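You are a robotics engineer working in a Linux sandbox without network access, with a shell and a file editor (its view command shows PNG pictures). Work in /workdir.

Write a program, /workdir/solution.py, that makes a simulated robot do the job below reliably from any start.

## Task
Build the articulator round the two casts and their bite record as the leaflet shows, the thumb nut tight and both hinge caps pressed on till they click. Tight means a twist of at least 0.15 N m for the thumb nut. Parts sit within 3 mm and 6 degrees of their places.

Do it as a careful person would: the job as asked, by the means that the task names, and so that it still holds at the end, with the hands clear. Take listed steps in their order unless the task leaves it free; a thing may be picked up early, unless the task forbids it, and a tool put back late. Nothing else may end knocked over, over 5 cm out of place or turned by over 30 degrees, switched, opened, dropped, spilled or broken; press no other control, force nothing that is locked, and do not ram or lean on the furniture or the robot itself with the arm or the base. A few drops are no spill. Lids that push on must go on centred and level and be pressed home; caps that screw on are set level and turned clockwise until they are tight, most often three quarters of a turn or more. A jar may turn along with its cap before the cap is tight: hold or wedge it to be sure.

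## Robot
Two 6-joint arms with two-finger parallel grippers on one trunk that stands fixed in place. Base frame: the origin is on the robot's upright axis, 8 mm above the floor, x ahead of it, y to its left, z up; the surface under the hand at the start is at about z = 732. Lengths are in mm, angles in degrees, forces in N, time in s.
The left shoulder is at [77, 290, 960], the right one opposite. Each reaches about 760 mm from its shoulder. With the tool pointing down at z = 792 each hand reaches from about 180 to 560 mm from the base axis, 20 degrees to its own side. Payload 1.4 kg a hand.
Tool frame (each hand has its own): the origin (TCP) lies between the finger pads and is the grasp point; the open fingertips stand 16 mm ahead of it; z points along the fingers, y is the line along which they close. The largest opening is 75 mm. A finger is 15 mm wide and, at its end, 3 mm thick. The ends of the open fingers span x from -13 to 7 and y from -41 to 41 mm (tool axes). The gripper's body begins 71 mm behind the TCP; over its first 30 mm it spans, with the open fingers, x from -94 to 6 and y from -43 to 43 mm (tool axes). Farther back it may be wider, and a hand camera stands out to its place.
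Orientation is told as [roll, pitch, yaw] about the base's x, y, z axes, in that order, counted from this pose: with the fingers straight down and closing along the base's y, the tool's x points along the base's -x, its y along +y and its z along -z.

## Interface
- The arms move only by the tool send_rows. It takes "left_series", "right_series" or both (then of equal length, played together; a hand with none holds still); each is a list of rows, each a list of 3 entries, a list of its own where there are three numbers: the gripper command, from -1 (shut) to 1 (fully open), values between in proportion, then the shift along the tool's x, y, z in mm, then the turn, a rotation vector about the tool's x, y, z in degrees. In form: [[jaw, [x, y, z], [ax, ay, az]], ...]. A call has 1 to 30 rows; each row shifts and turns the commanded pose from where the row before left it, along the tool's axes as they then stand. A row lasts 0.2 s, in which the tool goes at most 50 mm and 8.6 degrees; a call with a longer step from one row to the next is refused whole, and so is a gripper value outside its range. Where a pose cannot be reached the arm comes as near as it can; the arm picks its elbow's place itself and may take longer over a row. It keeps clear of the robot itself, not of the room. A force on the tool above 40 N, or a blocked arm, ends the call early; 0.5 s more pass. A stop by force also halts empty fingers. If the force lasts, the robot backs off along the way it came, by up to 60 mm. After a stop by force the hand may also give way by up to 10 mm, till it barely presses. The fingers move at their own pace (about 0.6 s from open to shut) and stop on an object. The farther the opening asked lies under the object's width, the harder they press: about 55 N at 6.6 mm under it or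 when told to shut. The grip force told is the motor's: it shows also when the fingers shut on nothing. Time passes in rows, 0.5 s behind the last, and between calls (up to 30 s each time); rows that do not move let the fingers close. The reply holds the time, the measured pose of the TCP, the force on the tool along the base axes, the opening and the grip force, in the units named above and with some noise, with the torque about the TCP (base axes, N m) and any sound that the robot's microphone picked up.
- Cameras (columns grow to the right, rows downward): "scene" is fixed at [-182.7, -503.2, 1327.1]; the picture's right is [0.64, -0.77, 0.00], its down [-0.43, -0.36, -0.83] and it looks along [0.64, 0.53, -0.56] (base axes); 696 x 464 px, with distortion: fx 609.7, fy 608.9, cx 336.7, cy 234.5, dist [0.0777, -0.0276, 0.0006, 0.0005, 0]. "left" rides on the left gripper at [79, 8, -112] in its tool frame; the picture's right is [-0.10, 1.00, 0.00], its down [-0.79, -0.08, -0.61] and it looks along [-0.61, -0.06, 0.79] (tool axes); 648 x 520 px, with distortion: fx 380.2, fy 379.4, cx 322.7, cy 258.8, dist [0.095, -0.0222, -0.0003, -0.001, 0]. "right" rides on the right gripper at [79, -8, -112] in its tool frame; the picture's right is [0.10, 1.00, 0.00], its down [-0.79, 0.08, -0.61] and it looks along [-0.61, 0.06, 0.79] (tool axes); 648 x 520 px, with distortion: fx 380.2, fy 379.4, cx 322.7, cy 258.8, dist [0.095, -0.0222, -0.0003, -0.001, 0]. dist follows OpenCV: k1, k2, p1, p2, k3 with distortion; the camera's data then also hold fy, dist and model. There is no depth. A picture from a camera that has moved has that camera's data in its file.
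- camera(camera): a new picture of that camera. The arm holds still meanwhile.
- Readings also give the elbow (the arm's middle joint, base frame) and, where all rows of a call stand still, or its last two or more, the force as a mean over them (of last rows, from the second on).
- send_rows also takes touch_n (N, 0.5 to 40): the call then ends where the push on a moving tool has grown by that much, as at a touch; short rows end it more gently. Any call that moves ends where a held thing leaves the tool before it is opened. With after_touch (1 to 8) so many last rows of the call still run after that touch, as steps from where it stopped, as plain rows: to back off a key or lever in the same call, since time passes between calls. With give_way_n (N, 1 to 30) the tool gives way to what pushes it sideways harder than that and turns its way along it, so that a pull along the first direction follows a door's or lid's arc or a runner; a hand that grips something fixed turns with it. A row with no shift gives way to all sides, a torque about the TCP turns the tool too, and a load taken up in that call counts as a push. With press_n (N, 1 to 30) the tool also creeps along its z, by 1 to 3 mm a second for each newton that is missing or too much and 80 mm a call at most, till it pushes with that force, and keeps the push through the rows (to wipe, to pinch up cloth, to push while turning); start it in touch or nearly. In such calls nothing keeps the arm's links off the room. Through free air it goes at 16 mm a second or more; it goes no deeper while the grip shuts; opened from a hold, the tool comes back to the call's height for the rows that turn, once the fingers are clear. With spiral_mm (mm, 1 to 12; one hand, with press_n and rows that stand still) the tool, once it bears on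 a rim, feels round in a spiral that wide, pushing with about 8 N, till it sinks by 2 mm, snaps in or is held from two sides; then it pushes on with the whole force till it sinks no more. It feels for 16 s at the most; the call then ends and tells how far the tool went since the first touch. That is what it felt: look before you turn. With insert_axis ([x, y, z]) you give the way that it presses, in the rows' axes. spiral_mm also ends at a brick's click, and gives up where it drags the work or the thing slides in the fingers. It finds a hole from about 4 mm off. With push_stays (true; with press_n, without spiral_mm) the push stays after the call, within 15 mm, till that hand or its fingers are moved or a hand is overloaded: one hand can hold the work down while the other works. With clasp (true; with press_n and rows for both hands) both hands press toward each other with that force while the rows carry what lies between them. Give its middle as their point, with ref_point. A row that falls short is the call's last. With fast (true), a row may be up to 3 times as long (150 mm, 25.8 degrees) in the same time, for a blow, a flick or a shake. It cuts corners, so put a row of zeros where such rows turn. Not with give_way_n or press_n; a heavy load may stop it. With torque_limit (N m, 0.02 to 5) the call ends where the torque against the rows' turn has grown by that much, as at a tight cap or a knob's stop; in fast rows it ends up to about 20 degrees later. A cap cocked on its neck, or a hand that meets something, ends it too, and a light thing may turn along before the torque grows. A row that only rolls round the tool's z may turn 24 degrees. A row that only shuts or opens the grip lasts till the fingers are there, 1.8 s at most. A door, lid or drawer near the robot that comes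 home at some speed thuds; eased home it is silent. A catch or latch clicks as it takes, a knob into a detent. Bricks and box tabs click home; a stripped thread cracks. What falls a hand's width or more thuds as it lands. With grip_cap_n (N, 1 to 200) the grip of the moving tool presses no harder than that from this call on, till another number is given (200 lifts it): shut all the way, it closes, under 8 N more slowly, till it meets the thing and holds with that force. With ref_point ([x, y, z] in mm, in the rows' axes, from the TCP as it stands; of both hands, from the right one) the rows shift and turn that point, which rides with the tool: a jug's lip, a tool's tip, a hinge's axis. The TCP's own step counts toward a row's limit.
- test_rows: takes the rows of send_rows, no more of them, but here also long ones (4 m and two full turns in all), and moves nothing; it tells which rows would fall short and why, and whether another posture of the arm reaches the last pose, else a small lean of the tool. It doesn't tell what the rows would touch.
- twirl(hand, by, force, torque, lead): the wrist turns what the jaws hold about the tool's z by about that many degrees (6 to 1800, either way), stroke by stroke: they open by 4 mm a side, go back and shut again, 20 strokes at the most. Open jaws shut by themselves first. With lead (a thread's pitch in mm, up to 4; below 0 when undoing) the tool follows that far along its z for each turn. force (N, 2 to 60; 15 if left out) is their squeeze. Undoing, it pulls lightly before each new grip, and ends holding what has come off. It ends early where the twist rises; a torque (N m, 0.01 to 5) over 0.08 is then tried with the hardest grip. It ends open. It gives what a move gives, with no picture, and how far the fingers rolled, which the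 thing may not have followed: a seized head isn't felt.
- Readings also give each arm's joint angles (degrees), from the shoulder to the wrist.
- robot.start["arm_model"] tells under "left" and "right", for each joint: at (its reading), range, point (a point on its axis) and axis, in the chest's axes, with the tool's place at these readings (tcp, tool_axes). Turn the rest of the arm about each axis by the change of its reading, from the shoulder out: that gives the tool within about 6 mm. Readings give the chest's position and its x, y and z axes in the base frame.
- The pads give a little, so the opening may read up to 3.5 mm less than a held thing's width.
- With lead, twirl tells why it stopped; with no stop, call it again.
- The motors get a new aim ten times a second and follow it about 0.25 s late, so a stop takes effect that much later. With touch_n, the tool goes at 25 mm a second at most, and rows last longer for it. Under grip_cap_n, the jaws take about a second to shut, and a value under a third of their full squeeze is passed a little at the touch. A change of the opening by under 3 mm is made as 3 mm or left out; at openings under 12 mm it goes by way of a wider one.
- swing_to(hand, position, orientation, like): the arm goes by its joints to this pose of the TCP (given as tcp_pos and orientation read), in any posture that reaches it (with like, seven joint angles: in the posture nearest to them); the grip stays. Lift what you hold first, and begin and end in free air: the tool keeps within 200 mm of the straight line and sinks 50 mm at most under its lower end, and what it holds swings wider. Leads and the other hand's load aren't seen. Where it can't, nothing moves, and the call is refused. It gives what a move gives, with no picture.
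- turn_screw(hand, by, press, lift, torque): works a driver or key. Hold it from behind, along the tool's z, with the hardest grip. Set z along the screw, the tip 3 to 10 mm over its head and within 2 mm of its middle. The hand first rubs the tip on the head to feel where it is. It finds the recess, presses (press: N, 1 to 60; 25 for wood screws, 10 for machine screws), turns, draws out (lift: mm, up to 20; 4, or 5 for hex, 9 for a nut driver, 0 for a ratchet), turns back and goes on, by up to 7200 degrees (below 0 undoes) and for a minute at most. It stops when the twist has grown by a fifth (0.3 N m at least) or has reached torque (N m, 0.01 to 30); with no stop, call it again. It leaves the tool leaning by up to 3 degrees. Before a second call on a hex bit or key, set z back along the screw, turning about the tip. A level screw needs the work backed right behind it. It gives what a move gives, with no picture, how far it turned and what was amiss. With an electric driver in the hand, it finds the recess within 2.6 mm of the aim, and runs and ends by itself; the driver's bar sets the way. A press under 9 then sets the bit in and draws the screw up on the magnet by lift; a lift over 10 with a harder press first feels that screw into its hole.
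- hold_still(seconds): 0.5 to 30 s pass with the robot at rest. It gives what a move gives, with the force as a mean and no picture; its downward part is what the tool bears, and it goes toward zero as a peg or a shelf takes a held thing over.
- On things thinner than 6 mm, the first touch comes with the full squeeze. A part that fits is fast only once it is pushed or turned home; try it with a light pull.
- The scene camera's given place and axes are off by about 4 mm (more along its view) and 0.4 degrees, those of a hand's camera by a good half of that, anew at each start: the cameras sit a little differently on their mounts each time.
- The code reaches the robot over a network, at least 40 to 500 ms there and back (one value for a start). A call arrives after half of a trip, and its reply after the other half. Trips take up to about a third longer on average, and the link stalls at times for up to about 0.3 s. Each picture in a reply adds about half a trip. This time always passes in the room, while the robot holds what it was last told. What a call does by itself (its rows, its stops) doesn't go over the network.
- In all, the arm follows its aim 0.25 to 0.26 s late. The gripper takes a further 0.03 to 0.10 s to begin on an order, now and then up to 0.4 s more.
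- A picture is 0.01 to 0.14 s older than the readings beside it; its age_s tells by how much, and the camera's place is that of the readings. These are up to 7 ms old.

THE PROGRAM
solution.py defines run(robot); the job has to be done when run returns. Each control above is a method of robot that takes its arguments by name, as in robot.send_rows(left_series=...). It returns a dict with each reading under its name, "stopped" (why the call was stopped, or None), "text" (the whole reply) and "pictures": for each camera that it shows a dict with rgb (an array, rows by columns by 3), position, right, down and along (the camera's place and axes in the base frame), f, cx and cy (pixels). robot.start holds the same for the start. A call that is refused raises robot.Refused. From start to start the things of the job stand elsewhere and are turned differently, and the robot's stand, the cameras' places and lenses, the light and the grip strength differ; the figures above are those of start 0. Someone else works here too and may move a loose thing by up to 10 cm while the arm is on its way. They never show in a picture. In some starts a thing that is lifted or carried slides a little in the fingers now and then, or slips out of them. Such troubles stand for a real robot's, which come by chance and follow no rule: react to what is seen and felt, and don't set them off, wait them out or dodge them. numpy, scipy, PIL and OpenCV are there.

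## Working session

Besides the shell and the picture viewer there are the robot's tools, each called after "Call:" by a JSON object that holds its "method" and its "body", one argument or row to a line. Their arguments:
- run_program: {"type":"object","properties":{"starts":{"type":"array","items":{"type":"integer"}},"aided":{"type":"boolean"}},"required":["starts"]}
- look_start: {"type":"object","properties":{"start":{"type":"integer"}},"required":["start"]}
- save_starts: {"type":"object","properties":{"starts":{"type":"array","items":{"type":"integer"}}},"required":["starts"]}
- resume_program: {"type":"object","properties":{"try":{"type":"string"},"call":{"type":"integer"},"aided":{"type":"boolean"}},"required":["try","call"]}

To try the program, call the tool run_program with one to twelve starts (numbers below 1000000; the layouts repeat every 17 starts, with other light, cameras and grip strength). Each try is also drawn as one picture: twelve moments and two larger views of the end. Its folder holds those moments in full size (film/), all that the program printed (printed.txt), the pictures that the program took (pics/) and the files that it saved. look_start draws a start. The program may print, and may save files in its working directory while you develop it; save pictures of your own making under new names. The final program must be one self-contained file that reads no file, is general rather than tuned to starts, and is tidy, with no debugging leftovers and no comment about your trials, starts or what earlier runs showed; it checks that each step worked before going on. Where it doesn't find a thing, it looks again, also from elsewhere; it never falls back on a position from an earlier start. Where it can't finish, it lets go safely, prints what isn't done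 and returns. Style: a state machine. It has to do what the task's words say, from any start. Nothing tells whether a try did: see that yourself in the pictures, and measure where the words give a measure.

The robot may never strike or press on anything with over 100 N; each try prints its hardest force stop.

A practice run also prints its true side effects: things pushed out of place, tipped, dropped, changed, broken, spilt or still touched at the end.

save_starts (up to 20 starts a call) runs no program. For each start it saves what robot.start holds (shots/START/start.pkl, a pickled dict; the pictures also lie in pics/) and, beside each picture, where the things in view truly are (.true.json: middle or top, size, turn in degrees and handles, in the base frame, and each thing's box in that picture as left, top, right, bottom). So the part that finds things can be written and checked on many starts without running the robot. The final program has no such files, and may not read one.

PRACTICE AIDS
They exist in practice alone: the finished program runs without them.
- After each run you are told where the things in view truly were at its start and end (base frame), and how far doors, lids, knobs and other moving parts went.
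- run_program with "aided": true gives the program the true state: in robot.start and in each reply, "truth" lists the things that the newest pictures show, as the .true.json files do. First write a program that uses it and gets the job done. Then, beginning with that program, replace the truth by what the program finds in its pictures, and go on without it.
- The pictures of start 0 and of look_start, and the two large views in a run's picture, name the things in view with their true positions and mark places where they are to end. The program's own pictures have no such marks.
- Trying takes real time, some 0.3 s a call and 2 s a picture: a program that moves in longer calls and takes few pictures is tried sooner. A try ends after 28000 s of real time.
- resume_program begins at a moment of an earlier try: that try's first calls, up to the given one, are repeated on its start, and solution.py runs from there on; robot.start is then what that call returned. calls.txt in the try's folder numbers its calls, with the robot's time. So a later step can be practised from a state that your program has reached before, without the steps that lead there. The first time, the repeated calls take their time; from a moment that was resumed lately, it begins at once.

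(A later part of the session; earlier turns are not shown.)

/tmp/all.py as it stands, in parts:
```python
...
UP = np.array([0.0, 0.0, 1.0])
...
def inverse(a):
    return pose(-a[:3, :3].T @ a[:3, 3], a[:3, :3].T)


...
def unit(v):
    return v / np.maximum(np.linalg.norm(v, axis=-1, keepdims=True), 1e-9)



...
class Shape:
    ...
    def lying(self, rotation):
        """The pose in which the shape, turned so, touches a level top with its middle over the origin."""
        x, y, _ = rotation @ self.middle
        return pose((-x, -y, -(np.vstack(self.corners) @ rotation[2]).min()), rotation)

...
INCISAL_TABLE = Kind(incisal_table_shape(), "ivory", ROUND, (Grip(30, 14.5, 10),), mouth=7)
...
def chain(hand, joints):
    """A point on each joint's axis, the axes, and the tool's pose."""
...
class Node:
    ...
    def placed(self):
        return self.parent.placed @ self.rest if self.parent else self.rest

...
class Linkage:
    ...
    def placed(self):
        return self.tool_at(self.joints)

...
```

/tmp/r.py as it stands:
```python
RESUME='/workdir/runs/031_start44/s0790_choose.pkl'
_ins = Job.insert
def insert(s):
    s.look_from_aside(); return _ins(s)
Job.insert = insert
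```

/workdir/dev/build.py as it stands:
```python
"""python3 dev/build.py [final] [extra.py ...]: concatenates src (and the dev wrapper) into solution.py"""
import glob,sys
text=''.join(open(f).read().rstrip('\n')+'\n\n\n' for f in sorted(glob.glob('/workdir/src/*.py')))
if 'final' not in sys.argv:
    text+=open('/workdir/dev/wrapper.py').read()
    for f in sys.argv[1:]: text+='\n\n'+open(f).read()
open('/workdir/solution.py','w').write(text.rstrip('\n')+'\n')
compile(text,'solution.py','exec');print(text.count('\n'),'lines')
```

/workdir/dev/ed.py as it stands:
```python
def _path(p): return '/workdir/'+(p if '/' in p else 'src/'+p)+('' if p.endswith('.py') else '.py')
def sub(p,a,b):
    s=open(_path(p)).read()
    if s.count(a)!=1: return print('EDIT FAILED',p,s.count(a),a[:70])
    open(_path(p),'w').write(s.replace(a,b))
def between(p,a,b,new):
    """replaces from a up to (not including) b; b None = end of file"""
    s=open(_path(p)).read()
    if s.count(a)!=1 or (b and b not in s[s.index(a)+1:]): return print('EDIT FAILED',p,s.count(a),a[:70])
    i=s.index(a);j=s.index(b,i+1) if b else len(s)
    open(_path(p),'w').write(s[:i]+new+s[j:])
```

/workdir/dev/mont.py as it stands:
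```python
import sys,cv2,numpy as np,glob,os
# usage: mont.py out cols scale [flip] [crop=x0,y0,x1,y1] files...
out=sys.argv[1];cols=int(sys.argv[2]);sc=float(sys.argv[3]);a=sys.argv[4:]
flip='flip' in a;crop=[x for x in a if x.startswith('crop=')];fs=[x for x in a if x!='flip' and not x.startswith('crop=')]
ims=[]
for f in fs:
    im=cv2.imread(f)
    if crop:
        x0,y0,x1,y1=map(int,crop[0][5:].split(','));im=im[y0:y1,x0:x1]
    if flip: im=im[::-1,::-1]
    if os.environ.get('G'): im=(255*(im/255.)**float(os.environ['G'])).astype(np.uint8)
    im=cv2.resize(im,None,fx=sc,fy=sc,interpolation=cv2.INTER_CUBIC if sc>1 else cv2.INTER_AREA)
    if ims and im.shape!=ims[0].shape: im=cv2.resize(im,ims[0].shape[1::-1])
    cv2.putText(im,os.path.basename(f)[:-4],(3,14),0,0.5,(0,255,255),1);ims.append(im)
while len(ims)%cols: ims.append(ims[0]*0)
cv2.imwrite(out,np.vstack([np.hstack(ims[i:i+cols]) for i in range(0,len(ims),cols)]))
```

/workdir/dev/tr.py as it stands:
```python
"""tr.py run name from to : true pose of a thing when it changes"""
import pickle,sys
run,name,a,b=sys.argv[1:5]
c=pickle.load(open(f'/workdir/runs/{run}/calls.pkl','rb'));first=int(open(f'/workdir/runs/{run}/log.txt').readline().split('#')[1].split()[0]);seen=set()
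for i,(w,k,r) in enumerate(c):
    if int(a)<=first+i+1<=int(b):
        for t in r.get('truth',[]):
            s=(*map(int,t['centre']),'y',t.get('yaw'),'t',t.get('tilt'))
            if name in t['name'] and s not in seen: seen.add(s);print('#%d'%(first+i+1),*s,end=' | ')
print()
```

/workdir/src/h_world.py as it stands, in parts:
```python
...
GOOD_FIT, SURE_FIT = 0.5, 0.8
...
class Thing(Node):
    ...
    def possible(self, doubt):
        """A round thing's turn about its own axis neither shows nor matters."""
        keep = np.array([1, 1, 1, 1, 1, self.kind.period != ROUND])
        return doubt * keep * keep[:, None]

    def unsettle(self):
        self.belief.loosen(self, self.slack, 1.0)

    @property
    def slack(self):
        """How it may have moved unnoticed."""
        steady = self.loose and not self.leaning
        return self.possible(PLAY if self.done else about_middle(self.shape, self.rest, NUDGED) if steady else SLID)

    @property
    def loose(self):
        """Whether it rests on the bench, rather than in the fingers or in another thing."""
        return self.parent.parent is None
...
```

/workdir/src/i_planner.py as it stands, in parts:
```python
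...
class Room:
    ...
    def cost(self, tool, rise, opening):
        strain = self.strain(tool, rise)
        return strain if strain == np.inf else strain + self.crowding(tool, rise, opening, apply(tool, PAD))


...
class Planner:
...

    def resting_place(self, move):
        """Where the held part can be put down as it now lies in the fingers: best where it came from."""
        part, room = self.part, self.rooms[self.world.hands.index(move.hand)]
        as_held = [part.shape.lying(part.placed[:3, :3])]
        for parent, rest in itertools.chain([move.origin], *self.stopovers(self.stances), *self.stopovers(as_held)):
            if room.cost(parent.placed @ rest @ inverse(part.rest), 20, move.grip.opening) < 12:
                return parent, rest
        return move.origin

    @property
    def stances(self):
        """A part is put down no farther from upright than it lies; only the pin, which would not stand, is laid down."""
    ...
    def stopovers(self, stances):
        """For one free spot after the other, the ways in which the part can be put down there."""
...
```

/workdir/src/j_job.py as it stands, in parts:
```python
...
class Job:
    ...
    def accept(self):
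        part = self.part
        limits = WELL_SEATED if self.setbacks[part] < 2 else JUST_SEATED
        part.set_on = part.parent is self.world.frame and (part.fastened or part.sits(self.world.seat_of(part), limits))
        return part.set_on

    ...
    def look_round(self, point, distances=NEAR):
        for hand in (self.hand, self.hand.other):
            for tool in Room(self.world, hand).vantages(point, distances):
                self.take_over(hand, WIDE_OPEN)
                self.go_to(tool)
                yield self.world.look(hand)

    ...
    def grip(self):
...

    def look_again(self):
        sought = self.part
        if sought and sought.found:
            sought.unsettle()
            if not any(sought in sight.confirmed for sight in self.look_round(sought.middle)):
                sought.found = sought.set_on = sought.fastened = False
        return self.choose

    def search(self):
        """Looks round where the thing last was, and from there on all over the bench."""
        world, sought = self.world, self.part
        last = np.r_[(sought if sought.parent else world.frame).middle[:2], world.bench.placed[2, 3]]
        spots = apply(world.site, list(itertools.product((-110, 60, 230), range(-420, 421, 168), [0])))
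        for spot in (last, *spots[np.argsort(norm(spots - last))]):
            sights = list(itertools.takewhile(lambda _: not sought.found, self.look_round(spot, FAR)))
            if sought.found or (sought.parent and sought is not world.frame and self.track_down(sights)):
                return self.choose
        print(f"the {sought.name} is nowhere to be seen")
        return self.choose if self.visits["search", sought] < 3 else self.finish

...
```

View /tmp/m.png

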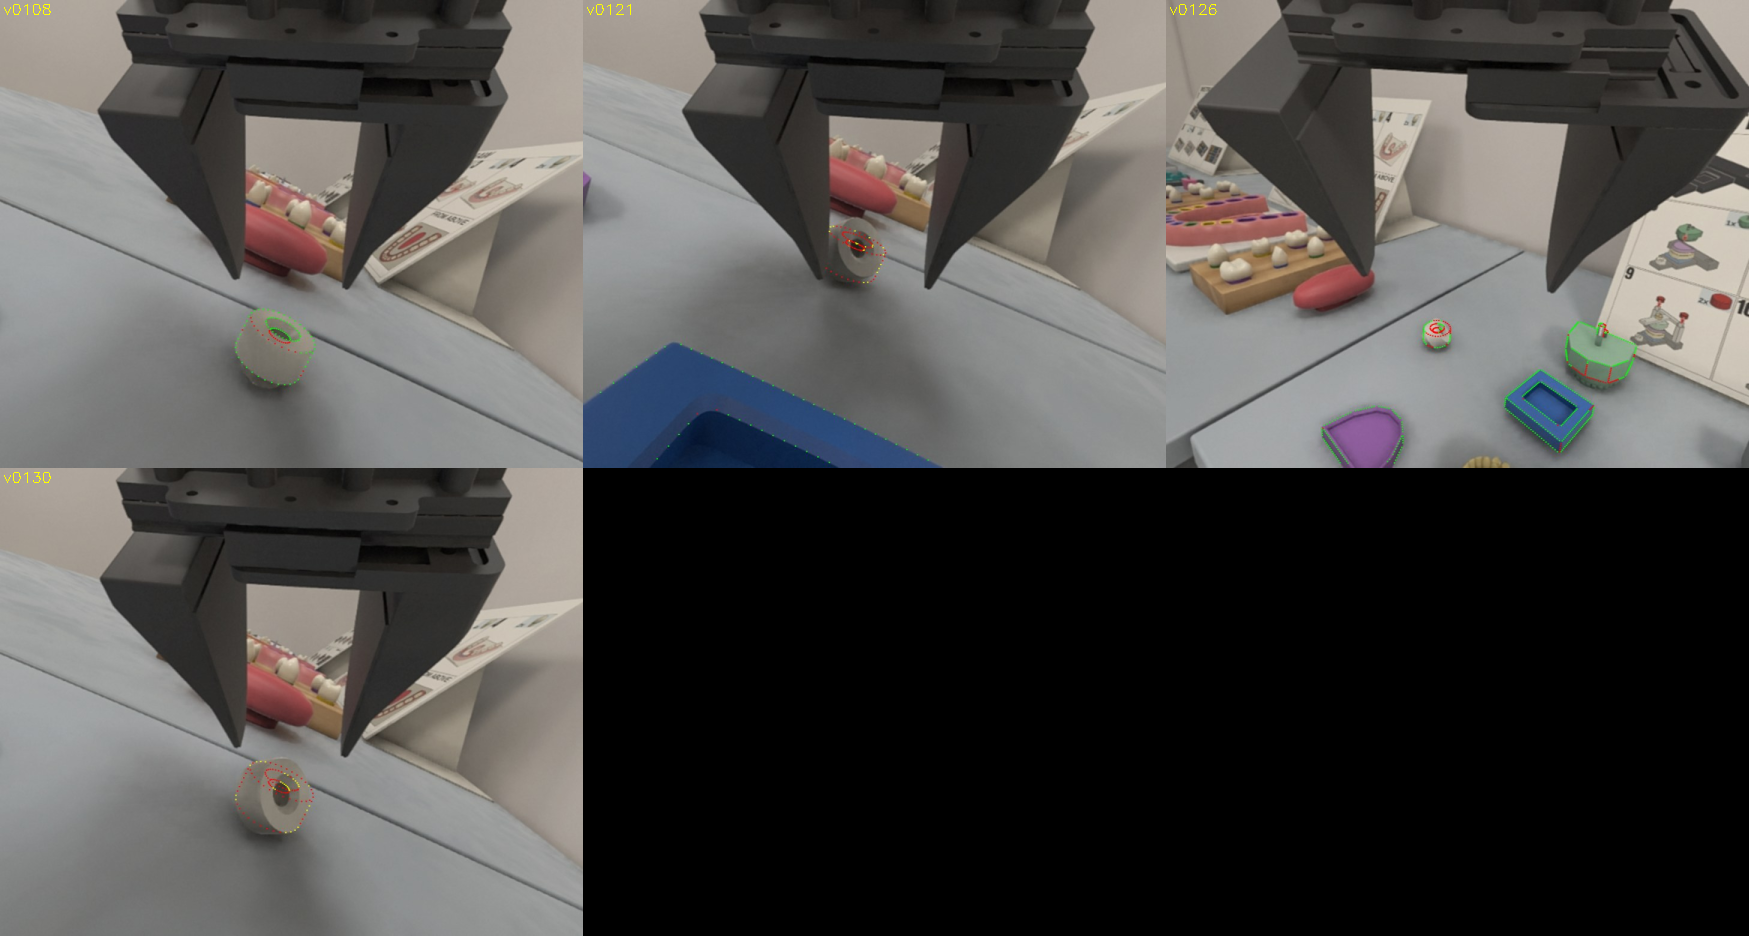

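```bash
cd /workdir && cat > /tmp/e1.py <<'EOF'
from ed import *
between('j_job','    def look_again(self):','    def search(self):','''    def look_again(self):
        """A part that does not show where it should be has been moved; after more than one setback it may have toppled."""
        part = self.part
        if part in self.world.parts and part.parent:
            suspect = part.loose and self.setbacks[part] > 1
            part.unsettle()
            scores = (sight.confirmed.get(part, 0) for sight in self.look_round(part.middle))
            if not (part.found and any(score > (SURE_FIT if suspect else GOOD_FIT) for score in scores)):
                part.found = part.set_on = part.fastened = False
                part.fallen |= suspect
        return self.choose

''')
between('i_planner','    def resting_place(self, move):','    @property\n    def stances','''    def resting_place(self, move):
        """Where the held part can be put down as it now lies in the fingers: best in the hole that it came from."""
        part, room = self.part, self.rooms[self.world.hands.index(move.hand)]
        hole = [move.origin] if move.origin[0] is not self.world.bench else []
        as_held = [part.shape.lying(part.placed[:3, :3])]
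        for parent, rest in itertools.chain(hole, *self.stopovers(self.stances), *self.stopovers(as_held)):
            if parent.found and room.cost(parent.placed @ rest @ inverse(part.rest), 20, move.grip.opening) < 12:
                return parent, rest
        return move.origin

''')
sub('i_planner','if parent.found and room.cost(parent.placed @ rest @ inverse(part.rest), 20, move.grip.opening) < 12:','''known = parent is self.world.bench or parent.found
            if known and room.cost(parent.placed @ rest @ inverse(part.rest), 20, move.grip.opening) < 12:''')
sub('i_planner','''        part = self.part
        column = np.arange(0, 60, 0.25)[:, None] * UP - 3 * unit(shift)
''','''        """The tips bear on the part behind its middle, the farther the more easily it would topple."""
        part = self.part
        column = np.arange(0, 60, 0.25)[:, None] * UP - (11 if part.kind is INCISAL_TABLE else 3) * unit(shift)
''')
EOF
dev/py /tmp/e1.py; cat dev/res.sh; ls runs/044_start1002/s0*.pkl | head -12 | tr '\n' ' '; grep -n -B12 "does not reach there" runs/044_start53/log.txt | cut -c1-200
```

```text
#!/bin/bash
# res.sh run snapshot [extra.py] : build for a resume
(echo "RESUME='/workdir/runs/$1/$2.pkl'"; [ -n "$3" ] && cat $3) > /tmp/r.py; python3 /workdir/dev/build.py /tmp/r.py
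runs/044_start1002/s0042_choose.pkl runs/044_start1002/s0061_lift.pkl runs/044_start1002/s0074_recover.pkl runs/044_start1002/s0080_insert.pkl runs/044_start1002/s0100_choose.pkl runs/044_start1002/s0100_search.pkl runs/044_start1002/s0104_choose.pkl runs/044_start1002/s0121_recover.pkl runs/044_start1002/s0122_choose.pkl runs/044_start1002/s0122_search.pkl runs/044_start1002/s0126_choose.pkl runs/044_start1002/s0130_recover.pkl 462-      surprise frame [ 9.96  2.31  1.87  0.1  -1.07  0.44]
463-      surprise bite record [-0.03 -0.87 -4.11 -4.2   0.27 -0.11]
464-      to target [-15.37  -3.07   8.44  -3.77   2.    -0.53]
465-CARRY bite record #252 t=466 cpu=40
466-BRING bite record #252 t=466 cpu=40
467-    follow #253 l 16 [332.  72. 847.] q [ 45.  29.  98.  49.  89. -50.] err [ 0.08  0.19 -0.51  0.58 -0.05  0.6 ] load [ 0.25  0.39 -0.99  0.57  0.19  0.27] fr [0.21 1.44 0.94 0.8  0.81 0.71]
468-    follow #255 l 22 [445.  -8. 846.] q [ 44.  70.  24.  82.  94. -52.] err [-0.14 -5.32 10.27 -5.34  0.41 -0.46] load [ 0.37  0.84 -1.19  0.84  0.25  0.44] fr [0.21 1.94 1.03 0.86 0.82 0.63]
469-  look #256 p66 l 1.0s ffra 93/52, itab 93/100, mpla 64/33, lcas 85/62, brec 96/89, aarm 57/57, tnut 97/100
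470-      surprise frame [12.06 -0.05  1.4   0.02 -0.36 -0.09]
471-      surprise bite record [ 0.    0.06 -0.01  0.52 -0.05 -0.03]
472-      to target [-6.69  3.44 20.76  0.23 -1.41  0.07]
473-INSERT bite record #256 t=479 cpu=41
474:  SETBACK Setback('the arm does not reach there')
```

```bash
cd /workdir && sed -n 432,500p runs/044_start53/log.txt | cut -c1-150; python3 dev/tr.py 044_start53 "bite record" 240 270 | cut -c1-600; python3 dev/tr.py 044_start53 "frame" 1 500 | cut -c1-300;  python3 dev/mont.py /tmp/m.png 3 0.7 runs/044_start53/v0{24[6-9],25[0-9]}.jpg
```

```text
CHOOSE right cap #234 t=425 cpu=37
LOOK_AHEAD bite record #234 t=425 cpu=37
PLAN bite record #234 t=425 cpu=38
    bite record left Grip(width=48, level=5.5, low=2.2, x=0.0, yaw=270, cost=0.0) tilt 0 cost 5.7 
APPROACH bite record #234 t=425 cpu=38
    follow #235 r 9 [ 302. -394. 1017.] q [-20. -13. 107.  60.  90.   0.] err [ 0.06  0.32 -0.64  0.28  0.18  0.26] load [-0.   -0.03  0.06 -0.02 -0.0
    jaws #236 (64.0,) 63.70 0.0 F [-1.2 -1.2 -0.8]
    follow #237 l 20 [311. 292. 835.] q [ -9.   1. 138.  37.  90. 106.] err [-0.16  0.42 -0.66  0.68  0.16 -0.2 ] load [ 0.51 -0.01 -0.1  -0.33  0.23 
    follow #238 l 4 [309. 291. 791.] q [ -8.   8. 143.  24.  90. 106.] err [ 0.03 -0.25  0.4  -0.21  0.18  0.1 ] load [ 0.51  0.12 -0.32 -0.22  0.23  
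  look #239 p62 l 0.0s brec 95/100
      surprise bite record [ 0.71 -0.18  1.07 -0.06 -0.07 -0.25]
GRIP bite record #239 t=439 cpu=38
    follow #240 l 5 [311. 290. 767.] q [ -8.  14. 145.  17.  89. 106.] err [-0.   -0.24  0.27 -0.42  0.12 -0.1 ] load [ 0.51  0.26 -0.41  0.01  0.19  
  look #241 p63 l 0.0s brec 93/100
      surprise bite record [ 0.23 -0.    0.17  0.01 -0.01 -0.08]
    creep #242 [-0.3 -0.3 -5.1 -0.2  0.3 -0. ] -> [ 1.7  0.   1.4 -0.  -0.5  0. ] dq [-0.01  1.74  0.03 -1.    0.09  0.08] F [-1.   0.3 -0.6]
    creep #243 [ 1.7  0.   1.4 -0.  -0.5  0. ] -> [ 1.7  0.   0.8 -0.  -0.5  0. ] dq [-0.11 -0.27 -0.04  0.18  0.02 -0.06] F [ 1.  -0.1 -1.7]
    creep #244 [ 1.7  0.   0.8 -0.  -0.5  0. ] -> [ 1.  -0.1  0.8 -0.1 -0.3  0. ] dq [ 0.08  0.03  0.02 -0.23  0.01  0.04] F [-0.6 -0.5 -0.9]
    jaws #245 (0, 15) 47.80 11.4 F [-1.7  0.2  0.6]
LIFT bite record #245 t=450 cpu=38
    follow #246 l 5 [312. 290. 786.] q [ -8.  10. 142.  23.  90. 105.] err [-0.18  0.39 -0.53  0.1  -0.06 -0.04] load [ 0.51 -0.21 -0.12 -0.09  0.19  
  look #247 p64 l 0.2s brec 96/86
      surprise bite record [-0.03 -0.01  0.47 -0.06  0.23 -0.12]
      to target [-148.4   290.71  -33.02    0.15    0.12 -150.35]
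CARRY bite record #247 t=453 cpu=39
BRING bite record #247 t=453 cpu=39
    follow #248 l 6 [312. 290. 863.] q [ -8.  -3. 134.  44.  90. 105.] err [-0.01 -0.29  0.11 -0.18  0.05 -0.1 ] load [ 0.51 -0.05 -0.18  0.01  0.19  
    follow #250 l 29 [436. -14. 870.] q [ 44.  64.  31.  80.  89. -53.] err [ 0.42 -1.76  2.03 -0.92  0.01 -0.12] load [ 0.28  0.5  -0.73  0.51  0.19 
    follow #251 l 3 [432. -11. 833.] q [ 44.  64.  39.  73.  89. -52.] err [ 0.47 -0.45  1.98 -0.69  0.01  0.45] load [ 0.28  0.5  -1.28  0.89  0.19  
  look #252 p65 l 1.1s ffra 93/57, itab 93/100, mpla 83/38, lcas 87/69, brec 96/88, aarm 64/52, tnut 90/100
      surprise frame [ 9.96  2.31  1.87  0.1  -1.07  0.44]
      surprise bite record [-0.03 -0.87 -4.11 -4.2   0.27 -0.11]
      to target [-15.37  -3.07   8.44  -3.77   2.    -0.53]
CARRY bite record #252 t=466 cpu=40
BRING bite record #252 t=466 cpu=40
    follow #253 l 16 [332.  72. 847.] q [ 45.  29.  98.  49.  89. -50.] err [ 0.08  0.19 -0.51  0.58 -0.05  0.6 ] load [ 0.25  0.39 -0.99  0.57  0.19 
    follow #255 l 22 [445.  -8. 846.] q [ 44.  70.  24.  82.  94. -52.] err [-0.14 -5.32 10.27 -5.34  0.41 -0.46] load [ 0.37  0.84 -1.19  0.84  0.25 
  look #256 p66 l 1.0s ffra 93/52, itab 93/100, mpla 64/33, lcas 85/62, brec 96/89, aarm 57/57, tnut 97/100
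      surprise frame [12.06 -0.05  1.4   0.02 -0.36 -0.09]
      surprise bite record [ 0.    0.06 -0.01  0.52 -0.05 -0.03]
      to target [-6.69  3.44 20.76  0.23 -1.41  0.07]
INSERT bite record #256 t=479 cpu=41
  SETBACK Setback('the arm does not reach there')
RECOVER bite record #256 t=479 cpu=41
    follow #257 l 7 [441.  -4. 827.] q [ 44.  73.  24.  82.  94. -52.] err [ 0.06 -1.55 -1.08 -1.18  0.6   0.16] load [ 0.37  1.39 -1.19  1.39  0.25  
  look #258 p67 l 0.6s ffra 97/54, itab 90/100, mpla 55/27, lcas 74/35, brec 96/88, tnut 99/100
      surprise frame [-0.54  0.78 -0.59  0.09  0.2   0.03]
      surprise bite record [ 0.18 -0.4   0.58 -2.92 -1.33  0.18]
      to target [-9.93  8.17  3.98 -0.75 -1.41  0.25]
CARRY bite record #258 t=483 cpu=41
TURN_BACK bite record #258 t=483 cpu=41
BRING bite record #258 t=483 cpu=41
    follow #259 l 3 [441.  -3. 858.] q [ 44.  67.  27.  82.  94. -51.] err [ 0.13 -0.9   2.2  -1.22  0.27  0.19] load [ 0.37  1.89 -1.19  1.94  0.25  
    follow #261 l 28 [304. 292. 915.] q [-13.  -8. 127.  57.  84. 101.] err [-0.31  1.97 -1.42  2.86  0.1  -0.35] load [ 0.54  1.34 -0.64  1.39  0.2  
    follow #262 l 11 [299. 291. 774.] q [-13.  12. 147.  17.  84. 101.] err [ 0.08  1.35 -0.15  1.83  0.11 -0.18] load [ 0.54  0.79 -0.56  0.84  0.2  
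  look #263 p68 l 0.2s brec 95/88
      surprise bite record [-0.03 -0.15 -0.17 -0.45  0.16 -0.04]
      to target [10.49 -4.4   9.67 -1.51 -2.6   0.03]
CARRY bite record #263 t=498 cpu=42
BRING bite record #263 t=498 cpu=42
  look #265 p69 l 0.2s brec 96/88
      surprise bite record [-0.   -0.05 -0.07 -0.18  0.05 -0.02]
      to target [ 6.65 -1.41 13.72 -0.78 -1.6  -0.  ]
INSERT bite record #265 t=500 cpu=42
    follow #266 l 4 [309. 289. 765.] q [-13.  15. 147.  12.  82. 101.] err [ 0.03  0.59 -0.36  0.82 -0.15 -0.07] load [ 0.48  0.41 -0.39 -0.16  0.14  
    creep #267 [ 2.5  2.2  1.1  0.4 -1.   0.3] -> [ 1.2 -0.3  1.   0.2 -0.7 -0.2] dq [-0.45 -0.11 -0.11 -0.18  0.25  0.04] F [-1.  -0.3 -0.1]
  look #268 p70 l 0.2s brec 96/88
      surprise bite record [-0.   -0.01  0.01 -0.07  0.02  0.01]
      to target [-0.7  -0.46  0.76 -0.08 -0.31  0.21]
#240 325 293 750 y 116.0 t 0 | #246 327 293 775 y 116.0 t 0 | #248 327 293 852 y 116.0 t 0 | #249 437 -10 846 y -93.0 t 5 | #250 438 -11 853 y -95.0 t 5 | #251 437 -8 816 y -94.0 t 4 | #253 346 77 830 y -93.0 t 3 | #254 360 79 829 y -93.0 t 2 | #255 446 -2 828 y -94.0 t 2 | #256 447 -3 828 y -94.0 t 2 | #257 444 2 812 y -94.0 t 2 | #259 445 2 841 y -94.0 t 4 | #260 319 293 898 y 116.0 t 4 | #262 315 292 759 y 116.0 t 3 | #264 319 291 763 y 116.0 t 2 | #266 325 290 750 y 116.0 t 1 | #267 326 293 750 y 116.0 t 1 | #270 328 293 751 y 116.0 t 0 | 
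#1 447 -7 758 y -94.0 t 0 | 
```

View /tmp/m.png

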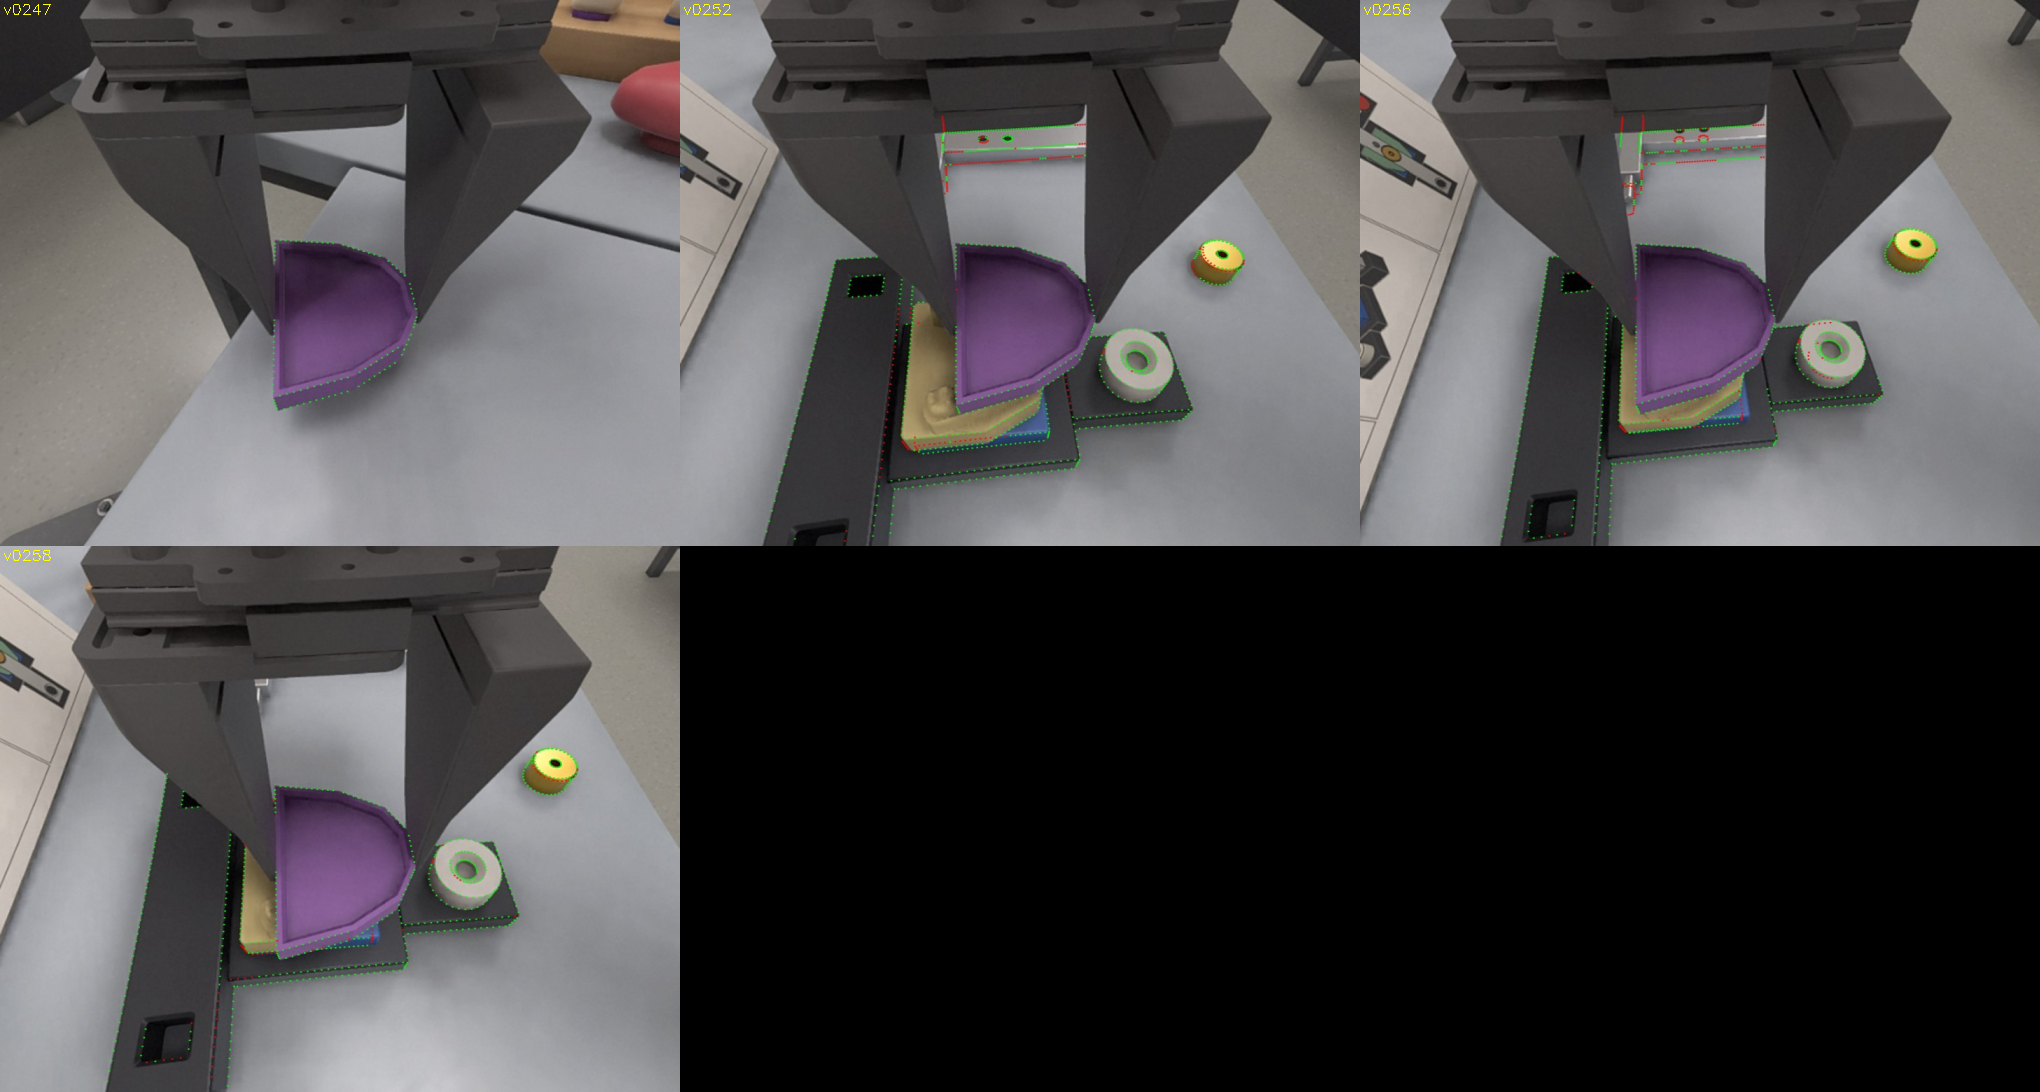

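```bash
cd /workdir && cp -r src bak/src_j && wc -l src/*.py && cat dev/res.sh && ls runs | tail -20
```

```text
   104 src/a_geometry.py
   154 src/b_shape.py
   211 src/c_parts.py
   247 src/d_view.py
    67 src/e_kinematics.py
   124 src/f_belief.py
   188 src/g_hand.py
   426 src/h_world.py
   116 src/hh_hunt.py
   379 src/i_planner.py
   642 src/j_job.py
  2658 total
#!/bin/bash
# res.sh run snapshot [extra.py] : build for a resume
(echo "RESUME='/workdir/runs/$1/$2.pkl'"; [ -n "$3" ] && cat $3) > /tmp/r.py; python3 /workdir/dev/build.py /tmp/r.py
037_start48
037_start50
042_start1002
042_start1015
042_start1023
042_start1045
042_start1047
042_start1067
042_start1070
042_start36
043_start51
043_start52
043_start55
043_start57
043_start58
043_start60
044_start1002
044_start31
044_start49
044_start53
```

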